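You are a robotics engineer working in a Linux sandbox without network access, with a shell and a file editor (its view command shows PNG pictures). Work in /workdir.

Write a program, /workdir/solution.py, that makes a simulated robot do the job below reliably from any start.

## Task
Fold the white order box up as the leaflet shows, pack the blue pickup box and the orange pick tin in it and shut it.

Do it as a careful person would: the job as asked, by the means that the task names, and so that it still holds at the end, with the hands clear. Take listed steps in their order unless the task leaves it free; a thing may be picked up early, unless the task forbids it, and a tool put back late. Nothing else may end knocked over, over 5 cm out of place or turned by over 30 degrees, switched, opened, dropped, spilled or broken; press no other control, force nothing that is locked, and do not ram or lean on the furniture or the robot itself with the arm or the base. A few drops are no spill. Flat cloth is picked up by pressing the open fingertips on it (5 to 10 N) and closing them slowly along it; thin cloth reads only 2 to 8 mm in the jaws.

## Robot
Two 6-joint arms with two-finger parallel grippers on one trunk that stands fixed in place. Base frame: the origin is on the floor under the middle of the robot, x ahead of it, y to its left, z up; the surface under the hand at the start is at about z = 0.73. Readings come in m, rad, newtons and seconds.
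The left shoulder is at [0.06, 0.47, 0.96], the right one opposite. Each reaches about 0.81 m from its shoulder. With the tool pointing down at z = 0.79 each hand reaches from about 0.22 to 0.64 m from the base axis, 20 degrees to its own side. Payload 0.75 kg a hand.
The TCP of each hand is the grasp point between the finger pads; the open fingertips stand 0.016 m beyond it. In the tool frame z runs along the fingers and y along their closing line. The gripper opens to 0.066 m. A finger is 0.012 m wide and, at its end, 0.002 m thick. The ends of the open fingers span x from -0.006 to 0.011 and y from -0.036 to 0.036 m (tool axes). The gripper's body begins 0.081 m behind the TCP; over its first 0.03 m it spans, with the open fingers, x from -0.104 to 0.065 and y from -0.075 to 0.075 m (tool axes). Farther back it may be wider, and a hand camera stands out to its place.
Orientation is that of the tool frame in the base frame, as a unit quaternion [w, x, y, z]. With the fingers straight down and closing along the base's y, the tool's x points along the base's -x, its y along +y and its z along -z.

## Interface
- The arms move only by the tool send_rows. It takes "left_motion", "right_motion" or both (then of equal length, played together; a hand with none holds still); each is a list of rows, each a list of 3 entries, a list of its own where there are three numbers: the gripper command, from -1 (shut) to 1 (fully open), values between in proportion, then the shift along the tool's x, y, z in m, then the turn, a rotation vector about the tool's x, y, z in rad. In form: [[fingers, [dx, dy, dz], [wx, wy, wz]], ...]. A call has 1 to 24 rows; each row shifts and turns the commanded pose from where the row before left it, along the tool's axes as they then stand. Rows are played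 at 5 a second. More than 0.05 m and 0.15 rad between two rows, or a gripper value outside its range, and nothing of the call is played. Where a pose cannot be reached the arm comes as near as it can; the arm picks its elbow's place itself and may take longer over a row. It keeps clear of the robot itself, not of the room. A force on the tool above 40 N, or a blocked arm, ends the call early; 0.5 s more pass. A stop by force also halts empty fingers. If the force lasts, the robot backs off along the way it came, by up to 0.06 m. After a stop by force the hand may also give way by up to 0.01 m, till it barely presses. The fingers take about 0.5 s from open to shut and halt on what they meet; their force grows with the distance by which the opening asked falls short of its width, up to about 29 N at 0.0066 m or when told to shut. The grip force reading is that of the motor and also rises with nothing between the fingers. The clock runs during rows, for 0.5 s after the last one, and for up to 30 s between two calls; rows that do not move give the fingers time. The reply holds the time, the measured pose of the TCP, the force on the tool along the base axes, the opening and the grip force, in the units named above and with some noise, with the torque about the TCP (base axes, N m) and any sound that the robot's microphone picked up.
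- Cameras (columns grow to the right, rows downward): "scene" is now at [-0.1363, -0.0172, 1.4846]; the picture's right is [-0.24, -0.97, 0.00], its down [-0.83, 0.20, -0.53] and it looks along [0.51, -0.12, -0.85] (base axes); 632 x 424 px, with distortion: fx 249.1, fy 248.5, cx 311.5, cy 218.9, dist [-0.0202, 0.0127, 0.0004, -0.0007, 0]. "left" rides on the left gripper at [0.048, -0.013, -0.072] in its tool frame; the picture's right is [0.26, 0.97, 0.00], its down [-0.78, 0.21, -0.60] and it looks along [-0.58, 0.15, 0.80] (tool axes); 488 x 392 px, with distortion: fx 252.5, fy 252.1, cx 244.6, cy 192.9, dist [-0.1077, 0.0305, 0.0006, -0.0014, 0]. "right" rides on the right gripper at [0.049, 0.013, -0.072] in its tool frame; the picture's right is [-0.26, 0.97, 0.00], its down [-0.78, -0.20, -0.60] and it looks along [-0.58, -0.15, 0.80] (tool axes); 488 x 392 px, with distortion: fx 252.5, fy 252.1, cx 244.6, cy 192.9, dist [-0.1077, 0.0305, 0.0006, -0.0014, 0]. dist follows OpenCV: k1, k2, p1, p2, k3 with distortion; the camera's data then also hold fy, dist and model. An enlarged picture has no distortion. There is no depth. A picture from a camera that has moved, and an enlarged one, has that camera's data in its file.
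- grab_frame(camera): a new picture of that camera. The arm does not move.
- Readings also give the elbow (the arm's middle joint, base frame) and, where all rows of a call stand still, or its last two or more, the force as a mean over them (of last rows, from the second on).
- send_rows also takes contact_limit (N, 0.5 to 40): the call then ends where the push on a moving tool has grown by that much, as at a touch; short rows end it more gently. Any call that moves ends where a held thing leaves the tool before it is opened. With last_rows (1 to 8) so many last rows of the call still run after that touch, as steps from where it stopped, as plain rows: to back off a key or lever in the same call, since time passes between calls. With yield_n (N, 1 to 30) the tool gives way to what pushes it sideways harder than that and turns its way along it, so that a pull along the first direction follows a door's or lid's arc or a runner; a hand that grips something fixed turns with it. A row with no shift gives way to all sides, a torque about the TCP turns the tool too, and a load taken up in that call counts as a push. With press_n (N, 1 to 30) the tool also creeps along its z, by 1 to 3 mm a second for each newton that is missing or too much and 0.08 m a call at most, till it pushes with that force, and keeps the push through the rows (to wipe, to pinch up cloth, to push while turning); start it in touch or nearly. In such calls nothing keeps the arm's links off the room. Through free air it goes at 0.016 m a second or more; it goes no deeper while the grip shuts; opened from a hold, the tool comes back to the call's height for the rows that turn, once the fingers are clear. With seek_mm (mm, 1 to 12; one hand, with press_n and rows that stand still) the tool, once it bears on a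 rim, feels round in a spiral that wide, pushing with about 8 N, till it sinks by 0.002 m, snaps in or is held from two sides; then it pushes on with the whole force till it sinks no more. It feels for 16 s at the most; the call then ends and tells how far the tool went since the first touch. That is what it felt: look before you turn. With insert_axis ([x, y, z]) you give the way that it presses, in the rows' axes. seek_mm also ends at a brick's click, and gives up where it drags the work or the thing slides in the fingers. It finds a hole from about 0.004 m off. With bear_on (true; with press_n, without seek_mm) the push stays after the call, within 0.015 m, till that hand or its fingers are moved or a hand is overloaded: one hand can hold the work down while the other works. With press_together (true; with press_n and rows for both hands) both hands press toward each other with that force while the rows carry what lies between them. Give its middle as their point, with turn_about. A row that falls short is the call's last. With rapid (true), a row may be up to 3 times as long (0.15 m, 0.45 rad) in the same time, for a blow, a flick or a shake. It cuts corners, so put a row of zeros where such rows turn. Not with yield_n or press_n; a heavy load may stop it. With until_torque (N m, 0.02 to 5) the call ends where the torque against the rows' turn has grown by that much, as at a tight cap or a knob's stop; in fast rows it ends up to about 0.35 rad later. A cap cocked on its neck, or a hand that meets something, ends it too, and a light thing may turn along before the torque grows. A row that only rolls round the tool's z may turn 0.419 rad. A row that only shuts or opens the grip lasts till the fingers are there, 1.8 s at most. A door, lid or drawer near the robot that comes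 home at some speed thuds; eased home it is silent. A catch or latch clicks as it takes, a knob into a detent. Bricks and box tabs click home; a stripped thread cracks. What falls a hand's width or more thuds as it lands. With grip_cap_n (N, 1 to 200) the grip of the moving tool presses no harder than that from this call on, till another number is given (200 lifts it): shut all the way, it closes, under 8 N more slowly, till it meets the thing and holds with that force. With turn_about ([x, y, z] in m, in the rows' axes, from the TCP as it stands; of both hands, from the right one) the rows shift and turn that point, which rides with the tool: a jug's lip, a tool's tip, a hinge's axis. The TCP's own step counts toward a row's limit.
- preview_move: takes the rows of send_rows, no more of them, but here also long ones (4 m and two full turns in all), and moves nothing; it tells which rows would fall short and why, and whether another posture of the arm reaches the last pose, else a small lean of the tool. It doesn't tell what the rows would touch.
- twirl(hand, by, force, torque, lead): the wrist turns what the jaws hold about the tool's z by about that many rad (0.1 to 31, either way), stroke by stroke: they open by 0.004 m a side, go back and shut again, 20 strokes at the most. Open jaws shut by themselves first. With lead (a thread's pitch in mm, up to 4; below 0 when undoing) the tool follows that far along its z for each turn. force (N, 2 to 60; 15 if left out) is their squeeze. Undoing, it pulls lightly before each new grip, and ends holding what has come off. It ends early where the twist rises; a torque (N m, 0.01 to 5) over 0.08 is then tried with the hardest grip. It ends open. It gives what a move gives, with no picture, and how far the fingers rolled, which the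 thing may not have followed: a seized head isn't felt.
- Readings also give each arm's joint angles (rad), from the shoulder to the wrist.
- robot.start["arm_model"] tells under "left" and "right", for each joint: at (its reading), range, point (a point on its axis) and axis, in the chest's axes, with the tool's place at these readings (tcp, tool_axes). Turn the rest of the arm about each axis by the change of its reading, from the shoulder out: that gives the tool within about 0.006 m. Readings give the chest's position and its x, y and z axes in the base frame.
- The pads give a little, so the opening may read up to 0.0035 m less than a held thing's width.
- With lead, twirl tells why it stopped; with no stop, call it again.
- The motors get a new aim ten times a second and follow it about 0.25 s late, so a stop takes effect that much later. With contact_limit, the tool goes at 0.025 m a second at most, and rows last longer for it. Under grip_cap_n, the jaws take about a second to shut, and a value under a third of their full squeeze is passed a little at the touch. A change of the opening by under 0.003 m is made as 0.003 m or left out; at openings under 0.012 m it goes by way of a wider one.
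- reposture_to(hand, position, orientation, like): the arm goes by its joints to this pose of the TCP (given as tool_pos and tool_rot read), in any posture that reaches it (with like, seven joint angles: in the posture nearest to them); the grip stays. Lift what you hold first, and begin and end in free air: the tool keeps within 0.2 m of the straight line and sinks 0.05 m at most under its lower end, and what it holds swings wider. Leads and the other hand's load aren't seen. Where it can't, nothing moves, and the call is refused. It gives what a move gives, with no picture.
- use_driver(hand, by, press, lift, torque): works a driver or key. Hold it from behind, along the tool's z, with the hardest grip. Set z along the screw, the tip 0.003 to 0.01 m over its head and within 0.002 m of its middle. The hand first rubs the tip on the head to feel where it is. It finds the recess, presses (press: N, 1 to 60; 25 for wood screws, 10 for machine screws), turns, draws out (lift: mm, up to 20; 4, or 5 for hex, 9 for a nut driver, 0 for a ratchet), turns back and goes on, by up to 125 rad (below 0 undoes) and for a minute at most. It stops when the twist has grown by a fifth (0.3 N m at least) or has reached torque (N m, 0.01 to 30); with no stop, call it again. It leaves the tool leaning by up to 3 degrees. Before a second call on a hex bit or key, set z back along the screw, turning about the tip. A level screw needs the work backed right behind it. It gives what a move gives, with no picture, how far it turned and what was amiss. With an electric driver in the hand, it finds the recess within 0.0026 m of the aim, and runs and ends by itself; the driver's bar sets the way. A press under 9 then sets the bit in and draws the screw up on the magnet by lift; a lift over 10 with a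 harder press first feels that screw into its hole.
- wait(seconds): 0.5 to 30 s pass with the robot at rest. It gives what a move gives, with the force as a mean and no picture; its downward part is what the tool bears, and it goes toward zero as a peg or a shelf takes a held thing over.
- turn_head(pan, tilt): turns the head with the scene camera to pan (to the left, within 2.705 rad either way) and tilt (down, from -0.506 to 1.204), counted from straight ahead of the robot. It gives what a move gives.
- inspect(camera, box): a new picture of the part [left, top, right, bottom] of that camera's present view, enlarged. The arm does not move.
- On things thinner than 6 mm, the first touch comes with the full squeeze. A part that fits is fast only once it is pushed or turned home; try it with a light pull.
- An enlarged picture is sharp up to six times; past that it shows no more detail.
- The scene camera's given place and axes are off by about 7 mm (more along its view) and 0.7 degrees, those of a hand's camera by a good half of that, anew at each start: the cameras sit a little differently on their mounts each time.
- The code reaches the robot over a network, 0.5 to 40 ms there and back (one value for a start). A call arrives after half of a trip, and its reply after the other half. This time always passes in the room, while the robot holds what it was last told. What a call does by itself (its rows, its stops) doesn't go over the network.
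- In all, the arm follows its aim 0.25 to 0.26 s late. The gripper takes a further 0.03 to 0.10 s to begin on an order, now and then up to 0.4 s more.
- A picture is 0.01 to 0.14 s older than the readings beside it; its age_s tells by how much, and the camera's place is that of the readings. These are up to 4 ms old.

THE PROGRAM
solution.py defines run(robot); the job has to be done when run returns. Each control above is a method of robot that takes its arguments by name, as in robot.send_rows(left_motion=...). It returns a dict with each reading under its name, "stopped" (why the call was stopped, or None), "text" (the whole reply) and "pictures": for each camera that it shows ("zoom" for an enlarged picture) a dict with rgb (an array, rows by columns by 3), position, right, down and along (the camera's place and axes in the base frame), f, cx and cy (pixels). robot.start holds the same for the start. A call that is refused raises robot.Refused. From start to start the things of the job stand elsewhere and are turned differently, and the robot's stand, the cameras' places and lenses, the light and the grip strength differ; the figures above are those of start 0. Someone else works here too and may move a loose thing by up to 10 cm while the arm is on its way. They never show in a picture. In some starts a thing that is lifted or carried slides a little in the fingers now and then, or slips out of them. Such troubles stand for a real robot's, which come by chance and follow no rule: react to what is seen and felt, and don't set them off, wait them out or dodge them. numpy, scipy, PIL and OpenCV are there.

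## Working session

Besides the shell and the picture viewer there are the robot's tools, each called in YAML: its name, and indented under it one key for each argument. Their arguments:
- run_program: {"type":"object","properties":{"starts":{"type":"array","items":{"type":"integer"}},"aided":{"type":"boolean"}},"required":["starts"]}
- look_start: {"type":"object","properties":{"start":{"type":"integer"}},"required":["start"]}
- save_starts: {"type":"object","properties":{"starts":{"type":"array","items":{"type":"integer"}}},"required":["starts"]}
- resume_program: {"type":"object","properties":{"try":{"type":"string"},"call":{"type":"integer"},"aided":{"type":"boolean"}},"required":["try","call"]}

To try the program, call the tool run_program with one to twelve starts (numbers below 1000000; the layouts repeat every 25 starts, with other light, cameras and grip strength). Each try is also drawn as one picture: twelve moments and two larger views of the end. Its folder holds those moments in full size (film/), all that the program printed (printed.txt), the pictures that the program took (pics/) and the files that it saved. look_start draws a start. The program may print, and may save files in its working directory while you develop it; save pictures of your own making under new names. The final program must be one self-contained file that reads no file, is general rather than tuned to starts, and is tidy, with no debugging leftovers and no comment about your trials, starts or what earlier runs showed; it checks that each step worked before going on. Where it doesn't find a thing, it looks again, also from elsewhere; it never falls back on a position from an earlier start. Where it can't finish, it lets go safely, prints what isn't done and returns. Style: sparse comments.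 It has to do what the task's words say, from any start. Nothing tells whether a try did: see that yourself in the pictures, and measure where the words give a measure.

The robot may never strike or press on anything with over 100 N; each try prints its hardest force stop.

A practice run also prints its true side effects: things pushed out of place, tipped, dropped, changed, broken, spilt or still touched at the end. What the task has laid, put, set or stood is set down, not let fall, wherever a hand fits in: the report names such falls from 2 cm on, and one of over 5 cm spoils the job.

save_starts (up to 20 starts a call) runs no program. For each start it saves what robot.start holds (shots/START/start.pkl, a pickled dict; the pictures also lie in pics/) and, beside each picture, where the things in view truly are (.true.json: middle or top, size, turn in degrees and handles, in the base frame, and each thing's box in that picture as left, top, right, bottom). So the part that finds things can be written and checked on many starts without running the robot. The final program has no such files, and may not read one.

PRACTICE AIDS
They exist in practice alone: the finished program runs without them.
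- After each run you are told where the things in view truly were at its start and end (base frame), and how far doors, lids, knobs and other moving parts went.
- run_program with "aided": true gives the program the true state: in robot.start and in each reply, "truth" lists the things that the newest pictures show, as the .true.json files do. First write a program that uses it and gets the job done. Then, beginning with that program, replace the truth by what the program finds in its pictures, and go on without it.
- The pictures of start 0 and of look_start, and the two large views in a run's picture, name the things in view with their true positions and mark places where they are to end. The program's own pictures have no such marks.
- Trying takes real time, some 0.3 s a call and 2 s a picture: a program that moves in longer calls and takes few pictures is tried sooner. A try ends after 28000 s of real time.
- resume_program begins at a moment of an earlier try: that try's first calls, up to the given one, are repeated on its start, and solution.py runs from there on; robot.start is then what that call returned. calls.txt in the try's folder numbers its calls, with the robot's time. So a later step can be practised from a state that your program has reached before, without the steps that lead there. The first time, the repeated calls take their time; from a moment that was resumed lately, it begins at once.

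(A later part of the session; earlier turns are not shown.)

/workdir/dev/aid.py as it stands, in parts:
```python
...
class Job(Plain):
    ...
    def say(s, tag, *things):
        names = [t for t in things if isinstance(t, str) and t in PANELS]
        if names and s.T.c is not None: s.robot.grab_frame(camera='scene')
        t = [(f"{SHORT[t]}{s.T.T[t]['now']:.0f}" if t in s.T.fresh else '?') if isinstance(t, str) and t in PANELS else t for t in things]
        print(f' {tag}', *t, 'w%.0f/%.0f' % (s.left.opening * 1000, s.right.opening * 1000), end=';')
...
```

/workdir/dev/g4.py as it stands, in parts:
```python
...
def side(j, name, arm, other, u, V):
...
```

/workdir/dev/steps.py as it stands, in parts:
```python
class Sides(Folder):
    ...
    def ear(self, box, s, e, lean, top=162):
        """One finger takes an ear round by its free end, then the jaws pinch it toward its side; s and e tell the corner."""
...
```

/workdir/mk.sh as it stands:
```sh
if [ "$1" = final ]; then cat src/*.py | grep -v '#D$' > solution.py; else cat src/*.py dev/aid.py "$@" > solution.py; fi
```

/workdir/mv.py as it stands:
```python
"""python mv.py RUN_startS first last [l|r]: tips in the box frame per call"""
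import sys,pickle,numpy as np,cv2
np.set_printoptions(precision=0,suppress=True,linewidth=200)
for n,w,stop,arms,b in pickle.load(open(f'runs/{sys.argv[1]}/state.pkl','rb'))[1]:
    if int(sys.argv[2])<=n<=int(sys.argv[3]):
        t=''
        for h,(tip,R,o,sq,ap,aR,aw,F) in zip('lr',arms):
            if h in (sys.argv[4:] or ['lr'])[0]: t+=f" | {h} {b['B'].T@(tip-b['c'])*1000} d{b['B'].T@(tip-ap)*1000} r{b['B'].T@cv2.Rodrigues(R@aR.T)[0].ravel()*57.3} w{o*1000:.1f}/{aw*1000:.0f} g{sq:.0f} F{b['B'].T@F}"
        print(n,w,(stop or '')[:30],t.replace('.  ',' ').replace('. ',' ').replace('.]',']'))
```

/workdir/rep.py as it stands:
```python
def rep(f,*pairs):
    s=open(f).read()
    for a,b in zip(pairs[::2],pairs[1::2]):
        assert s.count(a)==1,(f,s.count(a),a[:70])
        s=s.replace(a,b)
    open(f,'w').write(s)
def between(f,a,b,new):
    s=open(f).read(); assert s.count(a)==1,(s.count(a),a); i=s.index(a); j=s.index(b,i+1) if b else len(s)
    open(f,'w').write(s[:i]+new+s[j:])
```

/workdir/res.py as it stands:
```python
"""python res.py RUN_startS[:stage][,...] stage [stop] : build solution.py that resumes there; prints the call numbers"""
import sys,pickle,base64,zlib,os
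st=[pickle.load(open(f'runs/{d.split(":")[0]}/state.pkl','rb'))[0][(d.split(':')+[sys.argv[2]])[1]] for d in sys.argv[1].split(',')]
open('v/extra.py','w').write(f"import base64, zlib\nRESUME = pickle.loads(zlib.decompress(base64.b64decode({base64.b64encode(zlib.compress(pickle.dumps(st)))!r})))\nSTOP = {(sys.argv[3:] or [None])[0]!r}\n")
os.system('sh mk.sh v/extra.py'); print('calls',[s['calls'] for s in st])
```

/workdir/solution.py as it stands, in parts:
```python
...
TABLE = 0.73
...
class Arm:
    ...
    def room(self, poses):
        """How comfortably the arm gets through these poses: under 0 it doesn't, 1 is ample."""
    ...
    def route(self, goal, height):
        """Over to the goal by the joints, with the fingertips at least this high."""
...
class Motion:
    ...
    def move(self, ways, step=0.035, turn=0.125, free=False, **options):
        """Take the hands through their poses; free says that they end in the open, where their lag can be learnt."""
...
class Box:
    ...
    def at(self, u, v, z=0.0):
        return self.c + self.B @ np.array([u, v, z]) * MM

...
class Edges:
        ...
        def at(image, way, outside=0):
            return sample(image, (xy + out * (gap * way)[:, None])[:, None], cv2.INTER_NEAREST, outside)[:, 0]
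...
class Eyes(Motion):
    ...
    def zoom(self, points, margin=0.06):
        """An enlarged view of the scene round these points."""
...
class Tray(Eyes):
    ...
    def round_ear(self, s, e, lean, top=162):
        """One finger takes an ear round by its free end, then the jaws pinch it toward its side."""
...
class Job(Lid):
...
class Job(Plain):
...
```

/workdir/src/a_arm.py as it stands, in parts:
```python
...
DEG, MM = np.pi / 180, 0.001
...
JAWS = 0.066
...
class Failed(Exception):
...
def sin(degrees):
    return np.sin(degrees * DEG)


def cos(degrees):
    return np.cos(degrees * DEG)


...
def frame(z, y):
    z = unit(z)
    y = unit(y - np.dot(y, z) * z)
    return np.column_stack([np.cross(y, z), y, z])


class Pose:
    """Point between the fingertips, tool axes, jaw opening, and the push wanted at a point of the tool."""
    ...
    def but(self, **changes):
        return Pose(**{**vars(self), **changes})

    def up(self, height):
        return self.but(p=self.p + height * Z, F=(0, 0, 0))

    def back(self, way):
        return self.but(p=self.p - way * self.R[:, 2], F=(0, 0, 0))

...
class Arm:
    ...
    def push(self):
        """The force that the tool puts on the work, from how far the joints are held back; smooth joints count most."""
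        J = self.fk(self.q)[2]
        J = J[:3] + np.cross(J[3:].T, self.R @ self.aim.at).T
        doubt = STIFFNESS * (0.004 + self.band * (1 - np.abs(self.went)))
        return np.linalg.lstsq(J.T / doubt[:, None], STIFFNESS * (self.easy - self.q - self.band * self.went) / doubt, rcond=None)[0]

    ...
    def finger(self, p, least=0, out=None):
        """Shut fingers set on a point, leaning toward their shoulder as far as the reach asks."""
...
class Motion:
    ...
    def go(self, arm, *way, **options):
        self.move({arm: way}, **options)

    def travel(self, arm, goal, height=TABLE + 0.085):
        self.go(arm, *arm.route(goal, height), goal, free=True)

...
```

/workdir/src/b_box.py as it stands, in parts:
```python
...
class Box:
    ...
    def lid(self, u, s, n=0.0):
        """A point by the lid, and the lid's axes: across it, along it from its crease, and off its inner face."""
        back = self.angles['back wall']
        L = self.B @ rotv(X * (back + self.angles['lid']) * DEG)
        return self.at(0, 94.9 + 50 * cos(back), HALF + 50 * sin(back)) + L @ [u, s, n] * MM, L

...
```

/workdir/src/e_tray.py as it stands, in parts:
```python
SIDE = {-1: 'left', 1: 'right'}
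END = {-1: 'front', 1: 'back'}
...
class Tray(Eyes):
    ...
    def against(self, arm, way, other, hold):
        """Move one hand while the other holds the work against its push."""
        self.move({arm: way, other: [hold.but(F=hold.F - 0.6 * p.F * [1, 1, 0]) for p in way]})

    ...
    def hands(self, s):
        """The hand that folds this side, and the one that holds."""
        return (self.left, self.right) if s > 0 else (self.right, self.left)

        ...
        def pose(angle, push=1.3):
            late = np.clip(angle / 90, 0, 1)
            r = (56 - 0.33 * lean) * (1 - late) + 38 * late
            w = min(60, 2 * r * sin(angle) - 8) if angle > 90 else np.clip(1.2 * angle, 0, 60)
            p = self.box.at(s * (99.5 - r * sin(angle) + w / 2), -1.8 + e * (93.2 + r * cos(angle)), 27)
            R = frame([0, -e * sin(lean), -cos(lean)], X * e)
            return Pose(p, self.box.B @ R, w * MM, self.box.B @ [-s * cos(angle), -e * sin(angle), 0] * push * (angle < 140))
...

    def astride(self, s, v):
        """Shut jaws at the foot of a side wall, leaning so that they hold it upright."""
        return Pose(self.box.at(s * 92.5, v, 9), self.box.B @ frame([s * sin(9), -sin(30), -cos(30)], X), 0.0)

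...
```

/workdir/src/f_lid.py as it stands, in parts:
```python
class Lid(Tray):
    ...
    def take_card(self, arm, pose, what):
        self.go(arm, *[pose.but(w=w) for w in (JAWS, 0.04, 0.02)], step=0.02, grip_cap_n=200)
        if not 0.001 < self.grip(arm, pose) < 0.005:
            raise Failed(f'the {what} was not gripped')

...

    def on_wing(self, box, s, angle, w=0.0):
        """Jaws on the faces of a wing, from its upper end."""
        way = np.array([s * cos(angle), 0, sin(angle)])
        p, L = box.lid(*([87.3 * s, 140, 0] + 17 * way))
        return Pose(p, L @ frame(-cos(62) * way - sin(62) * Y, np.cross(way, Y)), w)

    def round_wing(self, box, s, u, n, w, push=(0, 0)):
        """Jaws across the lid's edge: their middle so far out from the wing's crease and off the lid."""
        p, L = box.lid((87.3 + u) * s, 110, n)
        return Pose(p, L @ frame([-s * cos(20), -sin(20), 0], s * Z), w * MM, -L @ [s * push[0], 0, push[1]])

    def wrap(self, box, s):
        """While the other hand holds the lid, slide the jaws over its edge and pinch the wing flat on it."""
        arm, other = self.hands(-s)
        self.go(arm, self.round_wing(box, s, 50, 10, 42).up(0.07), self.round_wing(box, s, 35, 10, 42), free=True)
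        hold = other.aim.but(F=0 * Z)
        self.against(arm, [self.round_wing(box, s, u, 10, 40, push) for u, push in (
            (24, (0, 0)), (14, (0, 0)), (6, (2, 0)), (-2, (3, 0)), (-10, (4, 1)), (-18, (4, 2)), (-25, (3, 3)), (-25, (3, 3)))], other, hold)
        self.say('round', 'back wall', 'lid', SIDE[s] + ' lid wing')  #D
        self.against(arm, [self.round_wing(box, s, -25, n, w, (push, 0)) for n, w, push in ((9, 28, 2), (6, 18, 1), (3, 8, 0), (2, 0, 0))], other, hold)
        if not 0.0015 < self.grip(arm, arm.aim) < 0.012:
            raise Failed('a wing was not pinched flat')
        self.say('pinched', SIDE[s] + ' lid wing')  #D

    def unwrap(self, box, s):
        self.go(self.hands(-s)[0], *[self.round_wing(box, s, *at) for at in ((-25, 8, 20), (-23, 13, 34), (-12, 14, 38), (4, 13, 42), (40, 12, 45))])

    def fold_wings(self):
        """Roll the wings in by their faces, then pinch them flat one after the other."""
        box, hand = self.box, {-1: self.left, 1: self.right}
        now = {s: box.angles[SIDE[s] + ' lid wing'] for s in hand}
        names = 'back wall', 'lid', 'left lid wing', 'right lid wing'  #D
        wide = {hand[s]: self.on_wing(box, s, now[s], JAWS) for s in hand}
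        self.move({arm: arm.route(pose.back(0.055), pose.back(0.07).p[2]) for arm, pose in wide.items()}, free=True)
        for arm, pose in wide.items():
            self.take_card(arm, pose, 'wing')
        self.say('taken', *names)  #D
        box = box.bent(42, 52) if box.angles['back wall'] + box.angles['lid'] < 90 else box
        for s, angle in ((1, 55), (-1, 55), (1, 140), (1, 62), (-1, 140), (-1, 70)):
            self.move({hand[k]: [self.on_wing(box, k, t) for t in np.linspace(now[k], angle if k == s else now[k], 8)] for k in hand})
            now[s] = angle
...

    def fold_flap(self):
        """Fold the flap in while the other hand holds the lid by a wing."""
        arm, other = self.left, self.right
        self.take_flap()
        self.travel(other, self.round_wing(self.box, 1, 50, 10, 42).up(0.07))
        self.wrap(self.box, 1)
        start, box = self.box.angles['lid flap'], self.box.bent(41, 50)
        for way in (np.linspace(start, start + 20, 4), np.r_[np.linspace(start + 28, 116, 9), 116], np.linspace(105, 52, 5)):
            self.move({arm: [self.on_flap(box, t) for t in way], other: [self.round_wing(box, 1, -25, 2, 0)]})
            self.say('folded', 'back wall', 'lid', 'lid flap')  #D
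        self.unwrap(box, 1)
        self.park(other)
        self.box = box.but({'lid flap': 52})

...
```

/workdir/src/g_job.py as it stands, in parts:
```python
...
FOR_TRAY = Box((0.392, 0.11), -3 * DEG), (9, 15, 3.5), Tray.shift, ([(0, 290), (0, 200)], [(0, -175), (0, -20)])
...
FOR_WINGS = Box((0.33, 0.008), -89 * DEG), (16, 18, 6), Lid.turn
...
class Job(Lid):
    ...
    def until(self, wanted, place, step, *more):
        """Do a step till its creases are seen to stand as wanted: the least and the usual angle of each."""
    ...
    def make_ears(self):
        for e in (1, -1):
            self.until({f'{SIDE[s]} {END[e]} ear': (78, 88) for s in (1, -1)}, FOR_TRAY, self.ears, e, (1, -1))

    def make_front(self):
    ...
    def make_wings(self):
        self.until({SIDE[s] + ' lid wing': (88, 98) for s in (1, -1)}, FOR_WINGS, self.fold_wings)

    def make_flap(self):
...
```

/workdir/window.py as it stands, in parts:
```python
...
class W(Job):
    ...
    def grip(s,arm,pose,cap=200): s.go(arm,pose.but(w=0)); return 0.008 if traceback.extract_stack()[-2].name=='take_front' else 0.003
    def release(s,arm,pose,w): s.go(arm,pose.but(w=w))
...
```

```bash
cd /workdir && cat > v/p.py <<'EOF'
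from rep import *
between('src/f_lid.py','    def on_wing(self','    def fold_flap(self','''    def on_wing(self, box, s, angle, w=0.0):
        """Jaws on the faces of a wing, from its upper end."""
        way = np.array([s * cos(angle), 0, sin(angle)])
        p, L = box.lid(*([87.3 * s, 145, 0] + 17 * way))
        return Pose(p, L @ frame(-cos(62) * way - sin(62) * Y, np.cross(way, Y)), w)

    def round_wing(self, box, s, u, n, w, push=(0, 0)):
        """Jaws across the lid's edge: their middle so far out from the wing's crease and off the lid."""
        p, L = box.lid((87.3 + u) * s, 125, n)
        return Pose(p, L @ frame([-s * cos(20), -sin(20), 0], s * Z), w * MM, -L @ [s * push[0], 0, push[1]])

    def wrap(self, box, s):
        """While the other hand holds the lid, slide the jaws over its edge and pinch the wing flat on it."""
        arm, other = self.hands(-s)
        self.travel(arm, self.round_wing(box, s, 65, 11, 42).up(0.04))
        self.go(arm, self.round_wing(box, s, 55, 11, 42), free=True)
        hold, bent = other.aim.but(F=0 * Z), box.angles[SIDE[s] + ' lid wing'] > 40
        self.against(arm, [self.round_wing(box, s, u, n, 42, np.multiply(push, bent)) for u, n, push in (
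            (28, 10, (0, 0)), (16, 10, (0, 0)), (8, 12, (1, 0)), (0, 13, (2, 0)), (-9, 13, (3, 1)), (-18, 11, (4, 2)), (-26, 9, (3, 3)), (-26, 8, (3, 3)))], other, hold)
        self.say('round', 'back wall', 'lid', SIDE[s] + ' lid wing')  #D
        self.against(arm, [self.round_wing(box, s, -28, n, w, (push * bent, 0)) for n, w, push in ((7, 28, 2), (5, 18, 1), (2, 8, 0), (1, 0, 0))], other, hold)
        if not 0.001 < self.grip(arm, arm.aim) < 0.012:
            raise Failed('a wing was not pinched flat')
        self.say('pinched', SIDE[s] + ' lid wing')  #D

    def unwrap(self, box, s):
        self.go(self.hands(-s)[0], *[self.round_wing(box, s, *at) for at in ((-26, 8, 20), (-23, 13, 34), (-12, 14, 38), (4, 13, 42), (58, 12, 45))])

    def fold_wing(self, s):
        """Roll a wing in by its faces and pinch it flat, while the other hand holds the lid's far edge."""
        box, arm, name = self.box, self.hands(-s)[0], SIDE[s] + ' lid wing'
        names = 'back wall', 'lid', name  #D
        wide = self.on_wing(box, s, box.angles[name], JAWS)
        self.travel(arm, wide.back(0.055), wide.back(0.07).p[2])
        self.take_card(arm, wide, 'wing')
        box = box.bent(box.angles['back wall'], np.clip(box.angles['lid'], 90 - box.angles['back wall'], 96 - box.angles['back wall']))
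        self.go(arm, self.on_wing(box, s, box.angles[name]))
        self.say('taken', *names)  #D
        self.wrap(box, -s)
        self.go(arm, *[self.on_wing(box, s, t) for t in np.linspace(box.angles[name], 142, 12)], self.on_wing(box, s, 142))
        self.say('rolled', *names)  #D
        self.go(arm, *[self.on_wing(box, s, t) for t in np.linspace(130, 70, 6)])
        self.release(arm, arm.aim, 0.03)
        above = arm.aim.back(0.045)
        self.go(arm, above, above.but(R=self.on_wing(box, s, 10).R))
        self.wrap(box.but({name: 68}), s)
        self.unwrap(box, s)
        self.unwrap(box, -s)

''')
rep('src/f_lid.py',"""        self.travel(other, self.round_wing(self.box, 1, 50, 10, 42).up(0.07))
""","","self.round_wing(box, 1, -25, 2, 0)","self.round_wing(box, 1, -28, 1, 0)")
rep('src/g_job.py',"""        self.until({SIDE[s] + ' lid wing': (88, 98) for s in (1, -1)}, FOR_WINGS, self.fold_wings)
""","""        for s in (-1, 1):
            self.until({SIDE[s] + ' lid wing': (88, 98)}, FOR_WINGS, self.fold_wing, s)
""")
EOF
PYTHONPATH=. python v/p.py && sh mk.sh && python mock.py 10 | cut -c1-200 | grep -E "UNRE|TOO|Err|FAIL|line|Not done|start"; rm -f log.pkl state.pkl; python mv.py 080_start33 279 284; python mv.py 080_start15 288 293; ls runs/080_start33/pics | sed -n 1,400p | tr '\n' ' ' | cut -c1-1500
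```

```text
UNR == start 10
279 ears:949   | l [ 91 108 85] d[-2 -0 -2] r[ 0 1 -0] w60.0/60 g0 F[ 2 -1 1] | r [ 10 -77  5] d[ 2 -2 -1] r[-0 -1 0] w0.0/0 g21 F[ -2 -1 -12]
281 ears:946   | l [-127 131  29] d[ 3 -3 2] r[-0 -1 -0] w0.0/0 g20 F[-0 -2 -9] | r [ 10 -77  5] d[ 2 -2 -1] r[-0 -1 0] w0.0/0 g21 F[ -2 -0 -13]
283 ears:947   | l [-90 74 27] d[ 5 19 0] r[1 1 2] w14.4/15 g0 F[  0 -12 -9] | r [ 33 -95  5] d[ 25 -20 -1] r[-1 -1 -2] w0.0/0 g21 F[ -1 12 -22]
288 ears:949   | l [ 92 109 85] d[-1 0 -2] r[ 0 0 -0] w60.2/60 g0 F[ 1 -0 3] | r [  8 -77  6] d[ 0 -2 0] r[-0 -0 0] w0.0/0 g24 F[  1  4 -19]
290 ears:946   | l [-127 132  29] d[ 3 -2 2] r[-0 -1 -0] w0.0/0 g23 F[ -0 -1 -10] | r [  8 -77  6] d[ 0 -2 0] r[-0 -0 0] w0.0/0 g22 F[  1  4 -19]
292 ears:947 stopped in row 11 (left hand):  | l [-79 122 30] d[17 66 3] r[1 0 5] w60.2/15 g0 F[ -6 -32 -26] | r [ 25 -88  7] d[ 17 -13  1] r[-0 0 -1] w0.0/0 g24 F[  3 14 -30]
000_left.json 000_left.png 000_right.json 000_right.png 000_scene.json 000_scene.png 006_zoom.json 006_zoom.png 020_zoom.json 020_zoom.png 021_zoom.json 021_zoom.png 024_left.json 024_left.png 030_left.json 030_left.png 034_left.json 034_left.png 040_left.json 040_left.png 046_left.json 046_left.png 049_left.json 049_left.png 055_left.json 055_left.png 061_right.json 061_right.png 065_right.json 065_right.png 068_right.json 068_right.png 072_right.json 072_right.png 075_right.json 075_right.png 081_right.json 081_right.png 085_right.json 085_right.png 086_zoom.json 086_zoom.png 089_left.json 089_left.png 090_right.json 090_right.png 091_zoom.json 091_zoom.png 104_scene.json 104_scene.png 112_left.json 112_left.png 113_right.json 113_right.png 114_zoom.json 114_zoom.png 129_scene.json 129_scene.png 139_left.json 139_left.png 140_right.json 140_right.png 141_zoom.json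 141_zoom.png 168_scene.json 168_scene.png 176_left.json 176_left.png 177_right.json 177_right.png 178_zoom.json 178_zoom.png 188_left.json 188_left.png 189_right.json 189_right.png 190_zoom.json 190_zoom.png 215_scene.json 215_scene.png 222_left.json 222_left.png 223_right.json 223_right.png 224_zoom.json 224_zoom.png 234_left.json 234_left.png 235_right.json 235_right.png 236_zoom.json 236_zoom.png 256_scene.json 256_scene.png 263_left.json 263_left.png 264_right.json 264_right.png 265_zoom.json 265_zoom.png 275_left.json 275_left.png 276_right.json 276_right.png 277_zoom.json 277_zoom.png 287_left.json 287_left.
```

```bash
cd /workdir && python - <<'EOF'
import cv2,numpy as np
ims=[]
for f in ('080_start33/pics/309_scene','080_start33/pics/316_scene'):
    im=cv2.imread(f'runs/{f}.png'); ims.append(cv2.resize(im[60:330,120:480],None,fx=2.2,fy=2.2))
cv2.imwrite('v/m.png',np.hstack(ims))
EOF
sed -n 276,284p runs/080_start33/calls.txt | cut -c1-300; python mv.py 080_start4 287 293 l;  python mv.py 080_start11 248 254 l; python mv.py 080_start15 284 287 l
```

```text
276 312.8 s send_rows
277 312.8 s grab_frame
278 312.8 s preview_move
279 314.6 s send_rows
280 314.6 s preview_move
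281 317.1 s send_rows
282 317.2 s preview_move
283 321.3 s send_rows
284 321.3 s grab_frame
288 ears:949   | l [ 94 109 86] d[ 1 1 -1] r[ 0 -0 -0] w60.4/60 g0 F[-0 0 2]
290 ears:946   | l [-126 132  30] d[ 5 -2 3] r[-0 -0 -0] w0.0/0 g23 F[  0 -3 -13]
292 ears:947   | l [-91 55 29] d[ 4 -0 2] r[-0 -1 -0] w15.6/15 g0 F[-1 -1 -2]
249 ears:949   | l [ 93 109 86] d[-0 0 -1] r[ 0 0 -0] w60.5/60 g0 F[ 1 -0 1]
251 ears:946   | l [-128 134  30] d[ 3 -0 3] r[-0 -1 0] w0.0/0 g18 F[  1 -5 -16]
253 ears:947   | l [-93 58 29] d[2 3 2] r[ 0 -0 -0] w15.7/15 g0 F[-0 -2 -3]
285 ears:947   | l [98 60 26] d[ 2 5 -1] r[ 0 -0 0] w15.4/15 g1 F[ 2 -3 -6]
```

View /workdir/v/m.png

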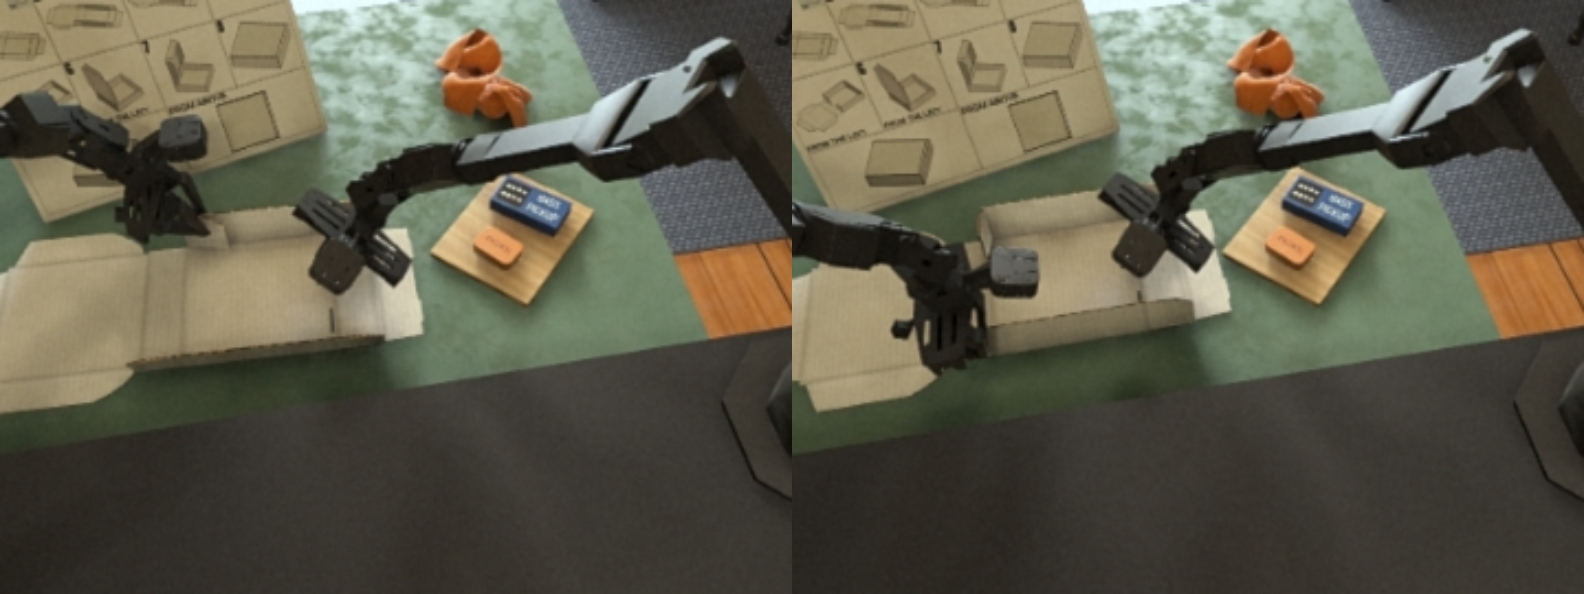

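```bash
cd /workdir && python res.py 080_start15 make_ears make_front && cat >> solution.py <<'EOF'

def ears(self, e, sides):
        arm, other = self.hands(e)
        hold = self.hold(other, self.box.at(8, -75 if e > 0 else 62, 3), 15, 32, self.box.B @ Y * e)
        for s in sides:
            print([round(arm.room(self.round_ear(s, e, lean)), 2) for lean in (30, 20, 10, 38, 45)])
            way = max((self.round_ear(s, e, lean) for lean in (30, 20, 10, 38, 45)), key=lambda way: min(arm.room(way), 0.3))
            if s == sides[0]:
                self.move({arm: arm.route(way[0].up(0.045), TABLE + 0.09), other: other.route(hold.up(0.012), TABLE + 0.09)}, free=True)
                self.move({arm: way[:1], other: [hold.up(0), hold]}, step=0.015)
                self.go(arm, *way[:-4])
            else:
                self.go(arm, *arm.route(way[0], TABLE + 0.085))
                for part in (way[:1], way[1:3], way[3:5], way[5:7], way[7:9], way[9:11]):
                    self.go(arm, *part)
                    self.robot.grab_frame(camera='left'); self.say('step', 'left back ear', 'left side'); self.robot.grab_frame(camera='right'); self.zoom(self.box.at(-90, 110)[None], 0.07)
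                raise KeyError
            self.go(arm, *way[-4:], way[-1].up(0.06))
Job.ears = ears
EOF
```

```text
calls [246]
```

resume_program:
  try: "080_start15"
  call: 246
  aided: true

```text
start 15: the program crashed; ended at 391 s after 133 calls; force stops 1, the hardest at 40 N; side effects: none; picture: runs/081_start15/film.png
truly, at the start (base frame, m): white order box middle [0.453, 0.127, 0.731], turned -6.0 degrees; blue pickup box middle [0.388, -0.248, 0.749], turned 149.0 degrees; white order box inside top [0.453, 0.129, 0.733], turned -6.0 degrees; orange pick tin middle [0.437, -0.176, 0.747], turned 141.0 degrees; white order box left side middle [0.337, 0.139, 0.731], turned to 0.0 degrees (shut 90.0, open 0.0); white order box left front ear middle [0.325, 0.017, 0.731], turned to -0.0 degrees (shut 90.0, open 0.0); white order box left back ear middle [0.349, 0.259, 0.731], turned to 0.0 degrees (shut 90.0, open 0.0); white order box front wall middle [0.441, 0.006, 0.731], turned to -0.0 degrees (shut 90.0, open 0.0); white order box back wall middle [0.465, 0.249, 0.731], turned to -0.0 degrees (shut 90.0, open 0.0); white order box wall top middle [0.438, -0.022, 0.731], turned to -0.0 degrees (shut 90.0, open 0.0); order board middle [0.412, -0.213, 0.734], turned 146.0 degrees; white order box inner wall middle [0.436, -0.05, 0.731], turned to 0.0 degrees (shut 90.0, open 0.0); white order box right side middle [0.569, 0.116, 0.731], turned to 0.0 degrees (shut 90.0, open 0.0); white order box left lid wing middle [0.37, 0.378, 0.731], turned to 0.0 degrees (shut 90.0, open 0.0); white order box lid middle [0.476, 0.365, 0.731], turned to 0.0 degrees (shut 90.0, open 0.0); white order box right front ear middle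 [0.557, -0.006, 0.731], turned to -0.0 degrees (shut 90.0, open 0.0)
truly, at the end (base frame, m): white order box middle [0.541, 0.165, 0.732], turned 7.0 degrees; blue pickup box middle [0.383, -0.257, 0.749], turned 154.0 degrees; white order box inside top [0.541, 0.166, 0.733], turned 7.0 degrees; orange pick tin middle [0.426, -0.181, 0.747], turned 146.0 degrees; white order box left front ear middle [0.459, 0.031, 0.756], turned to -1.3 degrees (shut 90.0, open 0.0); white order box left side middle [0.444, 0.153, 0.756], turned to 76.6 degrees (shut 90.0, open 0.0); white order box front wall middle [0.556, 0.044, 0.732], turned to -0.1 degrees (shut 90.0, open 0.0); white order box wall top middle [0.559, 0.015, 0.732], turned to 0.5 degrees (shut 90.0, open 0.0); white order box inner wall middle [0.562, -0.012, 0.732], turned to 0.0 degrees (shut 90.0, open 0.0); white order box left lid wing middle [0.406, 0.392, 0.732], turned to 1.2 degrees (shut 90.0, open 0.0); order board middle [0.403, -0.221, 0.734], turned 151.0 degrees; white order box back wall middle [0.526, 0.285, 0.732], turned to 0.2 degrees (shut 90.0, open 0.0); white order box right front ear middle [0.655, 0.055, 0.755], turned to 1.1 degrees (shut 90.0, open 0.0); white order box right side middle [0.641, 0.177, 0.755], turned to 68.9 degrees (shut 90.0, open 0.0); white order box lid middle [0.512, 0.401, 0.732], turned to -0.2 degrees (shut 90.0, open 0.0); white order box right back ear middle [0.604, 0.267, 0.765], turned to 87.1 degrees (shut 90.0, open 0.0)
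truly, parts that move: white order box left side turns from 90 (shut) to 0 (open) degrees: 0 at the start, 0 to 141.4 on the way, 76.6 at the end; white order box left front ear turns from 90 (shut) to 0 (open) degrees: -0 at the start, -13.9 to 0.1 on the way, -1.3 at the end; white order box left back ear turns from 90 (shut) to 0 (open) degrees: 0 at the start, -13.8 to 27.9 on the way, 27.9 at the end; white order box front wall turns from 90 (shut) to 0 (open) degrees: -0 at the start, -0.1 to 2.3 on the way, -0.1 at the end; white order box back wall turns from 90 (shut) to 0 (open) degrees: -0 at the start, -12.8 to 10 on the way, 0.2 at the end; white order box wall top turns from 90 (shut) to 0 (open) degrees: -0 at the start, -0.1 to 0.8 on the way, 0.5 at the end; white order box inner wall turns from 90 (shut) to 0 (open) degrees: 0 at the start, 0 to 0.1 on the way, 0 at the end; white order box right side turns from 90 (shut) to 0 (open) degrees: 0 at the start, 0 to 134.6 on the way, 68.9 at the end

[260] 415 109 2 ;
[271] 401 108 -1 ;
[282] 397 109 -2 ;[1.0, 1.0, 1.0, 1.0, 1.0]
[np.float64(-0.18), np.float64(0.08), np.float64(0.39), np.float64(-0.1), np.float64(-0.02)]
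 step LBE-1 LS76 w0/0; step LBE13 LS90 w6/0; step LBE24 LS109 w41/0; step LBE25 LS114 w60/0;starting over: stopped in row 2 (left hand): the force on the tool passed its limit at 40 N (the readings are from after the stop); the commanded pose is now the measured one
  at 318 ['ears:1580', 'go:266', 'move:256']
 LOST
[333] 397 109 -2 RBE0 LBE0 ERR 75 -216 28.3 !LBE18-18 !RBE87-87;[0.1, 0.0, 0.2][1.0, 1.0, 1.0, 1.0, 1.0]
[np.float64(-0.18), np.float64(0.08), np.float64(0.39), np.float64(-0.1), np.float64(-0.02)]
 step LBE28 LS77 w0/0; step LBE28 LS77 w6/0; step LBE28 LS77 w42/0; step LBE28 LS77 w60/0; step ? LS77 w60/0; step ? LS77 w60/0;Traceback (most recent call last):
  File "<frozen runpy>", line 203, in _run_module_as_main
  File "<frozen runpy>", line 88, in _run_code
  File "solution.py", line 1420, in run
    job.work()
    ~~~~~~~~^^
  File "solution.py", line 1414, in work
    stage()
    ~~~~~^^
  File "solution.py", line 1368, in make_ears
    self.until({f'{SIDE[s]} {END[e]} ear': (78, 88) for s in (1, -1)}, FOR_TRAY, self.ears, e, (1, -1))
    ~~~~~~~~~~^^^^^^^^^^^^^^^^^^^^^^^^^^^^^^^^^^^^^^^^^^^^^^^^^^^^^^^^^^^^^^^^^^^^^^^^^^^^^^^^^^^^^^^^^
  File "solution.py", line 1345, in until
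    self.attempt(step, *more)
    ~~~~~~~~~~~~^^^^^^^^^^^^^
  File "solution.py", line 1325, in attempt
    step(*more)
    ~~~~^^^^^^^
  File "solution.py", line 1582, in ears
    raise KeyError
KeyError
```

```bash
cd /workdir && ls runs/081_start15/pics | grep png | tr '\n' ' ' | cut -c1-900; python mv.py 081_start15 290 332 | cut -c1-220
```

```text
277_zoom.png 278_scene.png 279_left.png 280_right.png 290_left.png 291_right.png 292_zoom.png 302_left.png 303_right.png 304_zoom.png 313_left.png 314_right.png 315_zoom.png 329_left.png 330_scene.png 331_right.png 332_zoom.png 335_left.png 336_scene.png 337_right.png 338_zoom.png 341_left.png 342_scene.png 343_right.png 344_zoom.png 347_left.png 348_scene.png 349_right.png 350_zoom.png 353_left.png 354_right.png 355_zoom.png 364_left.png 365_right.png 366_zoom.png 367_zoom.png 382_left.png 383_scene.png 384_right.png 385_zoom.png 388_left.png 389_scene.png 390_right.png 391_zoom.png 394_left.png 395_scene.png 396_right.png 397_zoom.png 400_left.png 401_scene.png 402_right.png 403_zoom.png 406_left.png 407_scene.png 408_right.png 409_zoom.png 412_left.png 413_scene.png 414_right.png 415_zoom.png 
290 ears:1583   | l [ 90 109 84] d[-3 0 -3] r[ 0 1 -0] w60.2/60 g0 F[ 2 -1 1] | r [ 10 -76  5] d[ 2 -1 -0] r[-0 -0 0] w0.0/0 g23 F[ -1  1 -16]
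292 ears:1578   | l [-129 132  29] d[ 1 -2 2] r[-0 -1 -0] w0.0/0 g22 F[  0 -0 -10] | r [ 10 -76  5] d[ 2 -1 -0] r[-0 -0 0] w0.0/0 g23 F[ -1  1 -16]
294 ears:1580   | l [-129 132  28] d[ 1 -2 1] r[-0 -1 -0] w0.0/0 g22 F[-1 2 -4] | r [ 10 -76  5] d[ 2 -1 -0] r[-0 -0 0] w0.0/0 g24 F[ -1  1 -16]
300 ears:1580   | l [-97 139 29] d[ 1 -5 2] r[-0 -1 -0] w5.9/6 g0 F[1 3 1] | r [ 10 -76  5] d[ 2 -1 -0] r[-0 -0 0] w0.0/0 g23 F[ -1  1 -16]
306 ears:1580   | l [-91 137 28] d[3 7 1] r[ 0 -0 1] w41.3/42 g0 F[ 0 -7 -5] | r [ 10 -76  6] d[ 2 -1 0] r[-0 -0 0] w0.0/0 g24 F[ -1  1 -16]
312 ears:1580   | l [-91 135 28] d[ 4 15 1] r[0 0 2] w59.5/60 g0 F[ -0 -10 -6] | r [ 12 -77  6] d[ 4 -2 0] r[-0 -0 0] w0.0/0 g23 F[ -0  4 -19]
318 ears:1580 stopped in row 2 (left hand):   | l [-81 125 27] d[ 9 27 0] r[1 1 5] w59.8/60 g0 F[ -0 -18 -13] | r [ 20 -84  7] d[12 -9 1] r[-1 -0 -0] w0.0/0 g24 F[  2 11 -24]
323 clear:1315   | l [-79 125 27] d[2 0 0] r[-0 -1 0] w65.8/66 g0 F[-3 1 4] | r [ 21 -81 10] d[1 3 3] r[ 1 -0 -0] w16.1/16 g0 F[-2 -4 -2]
325 clear:1315   | l [-81 133 124] d[ 1 1 -3] r[ 1 -0 -0] w65.8/66 g0 F[-3 1 6] | r [  19 -102 105] d[-1 3 4] r[ 1 -1 0] w16.1/16 g0 F[-2 -4 0]
326 clear:1319   | l [-81 134 123] d[-0 2 -4] r[ 1 -0 -0] w65.8/66 g0 F[-3 1 15] | r [  19 -102 105] d[-1 3 4] r[ 1 -1 0] w16.1/16 g0 F[-3 -8 3]
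327 clear:1319   | l [-81 134 122] d[-0 0 -0] r[-0 0 -0] w65.8/66 g0 F[-0 0 1] | r [  17 -104  99] d[-2 1 -2] r[ 0 -0 0] w16.1/16 g0 F[ -4 -10 10]
329 park:289   | l [-109 370 206] d[-1 1 -4] r[1 1 0] w65.8/66 g0 F[-0 -0 8] | r [ -85 -387 206] d[ 0 4 -4] r[0 0 0] w65.8/66 g0 F[-3 -6 9]
```

```bash
cd /workdir && python - <<'EOF'
import cv2,numpy as np
ims=[]
for f in ('329_left','335_left','341_left','347_left','353_left','331_right','337_right','343_right','349_right','367_zoom'):
    im=cv2.imread(f'runs/081_start15/pics/{f}.png'); im=(255*(im/255.)**0.7).astype(np.uint8); ims.append(cv2.resize(im,(380,305)))
cv2.imwrite('v/m.png',np.vstack([np.hstack(ims[:5]),np.hstack(ims[5:])]))
EOF
```

```text
(no output)
```

View /workdir/v/m.png

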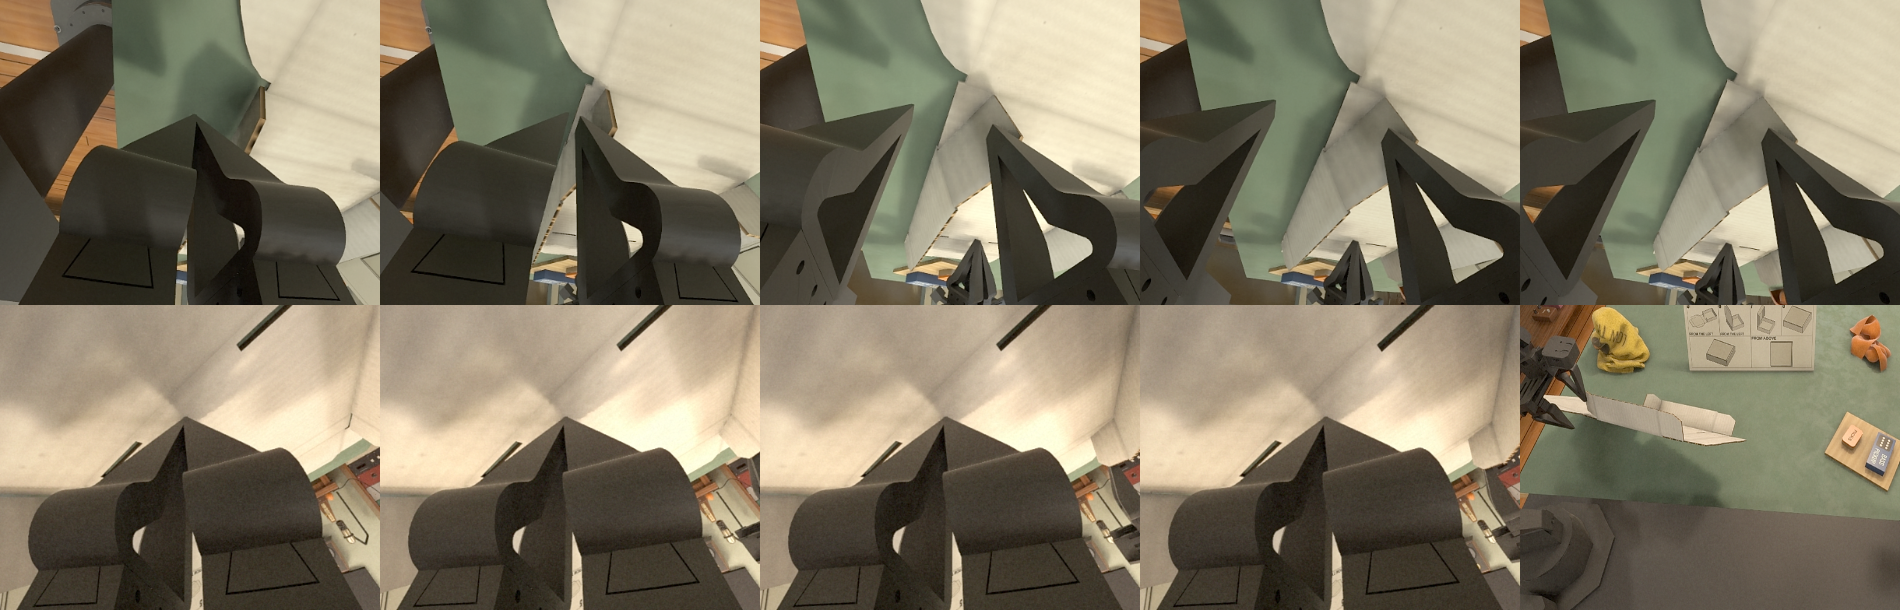

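```bash
cd /workdir && cat > v/p.py <<'EOF'
from rep import *
between('src/e_tray.py','    def ears(self','    def astride(self','''    def ear(self, s, e):
        """Fold in an ear at the back (e = 1) or the front. For a side's first ear the holding finger backs that side."""
        arm, other = self.hands(e)
        hold = other.finger(self.box.at(*((62 * s, -45) if e > 0 else (8, 62)), 3), 32, self.box.B @ Y * e).but(F=-15 * Z)
        way = max((self.round_ear(s, e, lean) for lean in (30, 20, 10, 38, 45)), key=lambda way: min(arm.room(way), 0.3))
        self.move({arm: arm.route(way[0].up(0.045), TABLE + 0.09), other: other.route(hold.up(0.055), TABLE + 0.09)})
        self.go(other, hold.up(0.012), free=True, step=0.015)
        self.move({arm: way[:1], other: [hold.up(0), hold]}, step=0.015)
        self.go(arm, *way[1:7])
        self.say('half', f'{SIDE[s]} {END[e]} ear', SIDE[s] + ' side', round(e * (arm.tip - arm.aim.p) @ self.box.B @ Y / MM))  #D
        if e * (arm.tip - arm.aim.p) @ self.box.B @ Y > 0.012:
            self.go(arm, *[pose.but(p=pose.p + self.box.B @ [0, 0.025 * e, 0], F=0 * Z) for pose in (arm.aim, way[2], way[0])])
            raise Failed('an ear jammed')
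        self.go(arm, *way[7:-4])
        self.say('round', f'{SIDE[s]} {END[e]} ear')  #D
        self.go(arm, *way[-4:], way[-1].up(0.06))
        self.go(other, hold.up(0), hold.up(0.09))

''')
rep('src/g_job.py',"""        for e in (1, -1):
            self.until({f'{SIDE[s]} {END[e]} ear': (78, 88) for s in (1, -1)}, FOR_TRAY, self.ears, e, (1, -1))
""","""        for e, s in itertools.product((1, -1), repeat=2):
            self.until({f'{SIDE[s]} {END[e]} ear': (78, 88)}, FOR_TRAY, self.ear, s, e)
""")
EOF
PYTHONPATH=. python v/p.py && sh mk.sh && python mock.py 10 | cut -c1-200 | grep -E "UNRE|TOO|Err|FAIL|line|Not done|start"; rm -f log.pkl state.pkl; python res.py 080_start15 make_ears
```

```text
UNR == start 10
calls [246]
```

resume_program:
  try: "080_start15"
  call: 246
  aided: true

```text
start 15: the program ran to its end; ended at 968 s after 682 calls; force stops 0; side effects: none; picture: runs/082_start15/film.png
truly, at the start (base frame, m): white order box middle [0.453, 0.127, 0.731], turned -6.0 degrees; blue pickup box middle [0.388, -0.248, 0.749], turned 149.0 degrees; white order box inside top [0.453, 0.129, 0.733], turned -6.0 degrees; orange pick tin middle [0.437, -0.176, 0.747], turned 141.0 degrees; white order box left side middle [0.337, 0.139, 0.731], turned to 0.0 degrees (shut 90.0, open 0.0); white order box left front ear middle [0.325, 0.017, 0.731], turned to -0.0 degrees (shut 90.0, open 0.0); white order box left back ear middle [0.349, 0.259, 0.731], turned to 0.0 degrees (shut 90.0, open 0.0); white order box front wall middle [0.441, 0.006, 0.731], turned to -0.0 degrees (shut 90.0, open 0.0); white order box back wall middle [0.465, 0.249, 0.731], turned to -0.0 degrees (shut 90.0, open 0.0); white order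 box wall top middle [0.438, -0.022, 0.731], turned to -0.0 degrees (shut 90.0, open 0.0); order board middle [0.412, -0.213, 0.734], turned 146.0 degrees; white order box inner wall middle [0.436, -0.05, 0.731], turned to 0.0 degrees (shut 90.0, open 0.0); white order box right side middle [0.569, 0.116, 0.731], turned to 0.0 degrees (shut 90.0, open 0.0); white order box left lid wing middle [0.37, 0.378, 0.731], turned to 0.0 degrees (shut 90.0, open 0.0); white order box lid middle [0.476, 0.365, 0.731], turned to 0.0 degrees (shut 90.0, open 0.0); white order box right front ear middle [0.557, -0.006, 0.731], turned to -0.0 degrees (shut 90.0, open 0.0)
truly, at the end (base frame, m): white order box middle [0.337, 0.028, 0.731], turned -96.0 degrees; blue pickup box middle [0.392, -0.255, 0.749], turned 154.0 degrees; white order box inside top [0.339, 0.028, 0.733], turned -96.0 degrees; orange pick tin middle [0.434, -0.179, 0.747], turned 146.0 degrees; order board middle [0.412, -0.219, 0.734], turned 152.0 degrees; white order box right lid wing middle [0.464, -0.093, 0.859], turned to -0.4 degrees (shut 90.0, open 0.0); white order box right side middle [0.327, -0.063, 0.757], turned to 88.7 degrees (shut 90.0, open 0.0); white order box right back ear middle [0.424, -0.046, 0.757], turned to 86.5 degrees (shut 90.0, open 0.0); white order box lid flap middle [0.48, 0.013, 0.967], turned to 1.7 degrees (shut 90.0, open 0.0); white order box lid middle [0.475, 0.013, 0.856], turned to 46.8 degrees (shut 90.0, open 0.0); white order box wall top middle [0.244, 0.038, 0.782], turned to 77.2 degrees (shut 90.0, open 0.0); white order box inner wall middle [0.248, 0.038, 0.758], turned to 101.8 degrees (shut 90.0, open 0.0); white order box front wall middle [0.241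, 0.039, 0.757], turned to 89.6 degrees (shut 90.0, open 0.0); white order box back wall middle [0.452, 0.016, 0.748], turned to 40.6 degrees (shut 90.0, open 0.0); white order box left side middle [0.347, 0.12, 0.757], turned to 88.8 degrees (shut 90.0, open 0.0); white order box left lid wing middle [0.465, 0.098, 0.86], turned to 99.6 degrees (shut 90.0, open 0.0)
truly, parts that move: white order box left side turns from 90 (shut) to 0 (open) degrees: 0 at the start, 0 to 92 on the way, 88.8 at the end; white order box left front ear turns from 90 (shut) to 0 (open) degrees: -0 at the start, -0.6 to 164.1 on the way, 89.6 at the end; white order box left back ear turns from 90 (shut) to 0 (open) degrees: 0 at the start, -0.6 to 153.8 on the way, 85.2 at the end; white order box front wall turns from 90 (shut) to 0 (open) degrees: -0 at the start, -0 to 90.5 on the way, 89.6 at the end; white order box back wall turns from 90 (shut) to 0 (open) degrees: -0 at the start, -2.8 to 90.5 on the way, 40.6 at the end; white order box wall top turns from 90 (shut) to 0 (open) degrees: -0 at the start, -0.1 to 83.3 on the way, 77.2 at the end; white order box inner wall turns from 90 (shut) to 0 (open) degrees: 0 at the start, 0 to 111.5 on the way, 101.8 at the end; white order box right side turns from 90 (shut) to 0 (open) degrees: 0 at the start, 0 to 92 on the way, 88.7 at the end
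3] 396 110 -2 RBE87; half LBE67 LS86 -1 w60/0; round LBE154 w16/0;
[324] 400 105 -3 LBE85; half RFE56 RS79 1 w0/60; round RFE170 w0/16;
[345] 401 105 -3 RFE91; half LFE59 LS87 4 w0/60; round LFE164 w0/15;
[366] 401 104 -3 LFE87;
[377] 396 107 -2 ; tipped LS92 FW40 w3/0;
[399] 390 98 -8 LS91 FW13; over FW90 WT61 IW14 w3/57; down FW89 WT74 IW83 LFE90 RFE90 w3/33; vice FW90 WT68 IW112 w3/9; press 0 WT75 [90.0, 1.0, 45.0] w1/9;   heard: click, click

[460] 401 94 -9 LBE86 RBE88; gripped ? L-2 LF1 w2/8; A BW90 L23 LF-0 w2/9;
[491] 405 89 -10 BW49 L82 LF-18 !BW55-6 !L76+6;
[494] 405 91 -10 BW39 L93 LF-20; r 9 w2/8;
[508] 363 11 -88 BW55 L49;
[512] 329 6 -89 BW54 L50;
[523] 327 6 -89 BW42 L46; taken BW41 L49 LLW0 w2/66; round BW42 L49 RLW1 w2/41; pinched RLW1 w2/2; rolled BW41 L43 LLW128 w3/4; round BW42 L48 LLW109 w42/2;starting over: a wing was not pinched flat
  at 566 ['fold_wing:1211', 'wrap:1188']

[580] 333 23 -95 BW42 L45 LLW68; taken BW42 L48 LLW68 w2/66; round BW42 L48 RLW1 w2/42; pinched RLW1 w2/2; rolled BW39 L48 LLW134 w2/2; round BW40 L49 LLW132 w42/2; pinched LLW172 w5/2;
[633] 328 28 -96 BW39 L48 LLW80;
[647] 380 13 -89 BW43 L59;
[651] 358 6 -89 BW48 L56;
[664] 331 9 -89 BW44 L46; taken BW43 L48 LLW80 w2/66; round BW43 L48 RLW1 w2/41; pinched RLW1 w2/2; rolled BW42 L46 LLW136 w2/2; round BW42 L47 LLW138 w42/2; pinched LLW172 w6/2;
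[719] 325 8 -89 BW40 L48 LLW102;[0.8, 0.6, 0.5] taken BW40 L49 RLW-0 w63/2; round BW42 L47 LLW117 w43/2;starting over: a wing was not pinched flat
  at 741 ['fold_wing:1204', 'wrap:1188']

[755] 330 29 -96 BW40 L48 RLW3;[0.6, 0.5, 0.5]
[769] 380 13 -90 BW43 L42 !BW48-5 !L54-12 !LF2+15 !RLW-0+84;
[773] 351 5 -89 BW45 L58 !BW48-4 !L54+4;
[786] 330 10 -89 BW44 L45;[0.7, 0.6, 0.5] taken BW42 L48 RLW-1 w66/2; round BW42 L48 LLW128 w41/2;starting over: a wing was not pinched flat
  at 808 ['fold_wing:1204', 'wrap:1188']

[822] 334 28 -95 BW40 L48 RLW-2; taken BW40 L50 RLW-1 w66/2; round BW42 L48 LLW126 w41/2;starting over: a wing was not pinched flat
  at 844 ['fold_wing:1204', 'wrap:1188']

[858] 342 46 -102 BW40 L49 RLW1;
[872] 367 12 -89 BW32 L50 !BW48-16 !LF3+12 !RLW-0+90;
[876] 346 6 -89 BW42 L59 !BW49-7 !L52+7 !LF2+34;
[889] 329 10 -89 BW43 L47;[0.8, 0.6, 0.5] taken BW41 L49 RLW0 w65/2; round BW41 L48 LLW122 w42/2;starting over: a wing was not pinched flat
  at 911 ['fold_wing:1204', 'wrap:1188']

[925] 333 29 -96 BW40 L48 RLW-2;Not done: not folded: right lid wing
  at 925 ['work:1416', 'make_wings:1388', 'until:1351']
```

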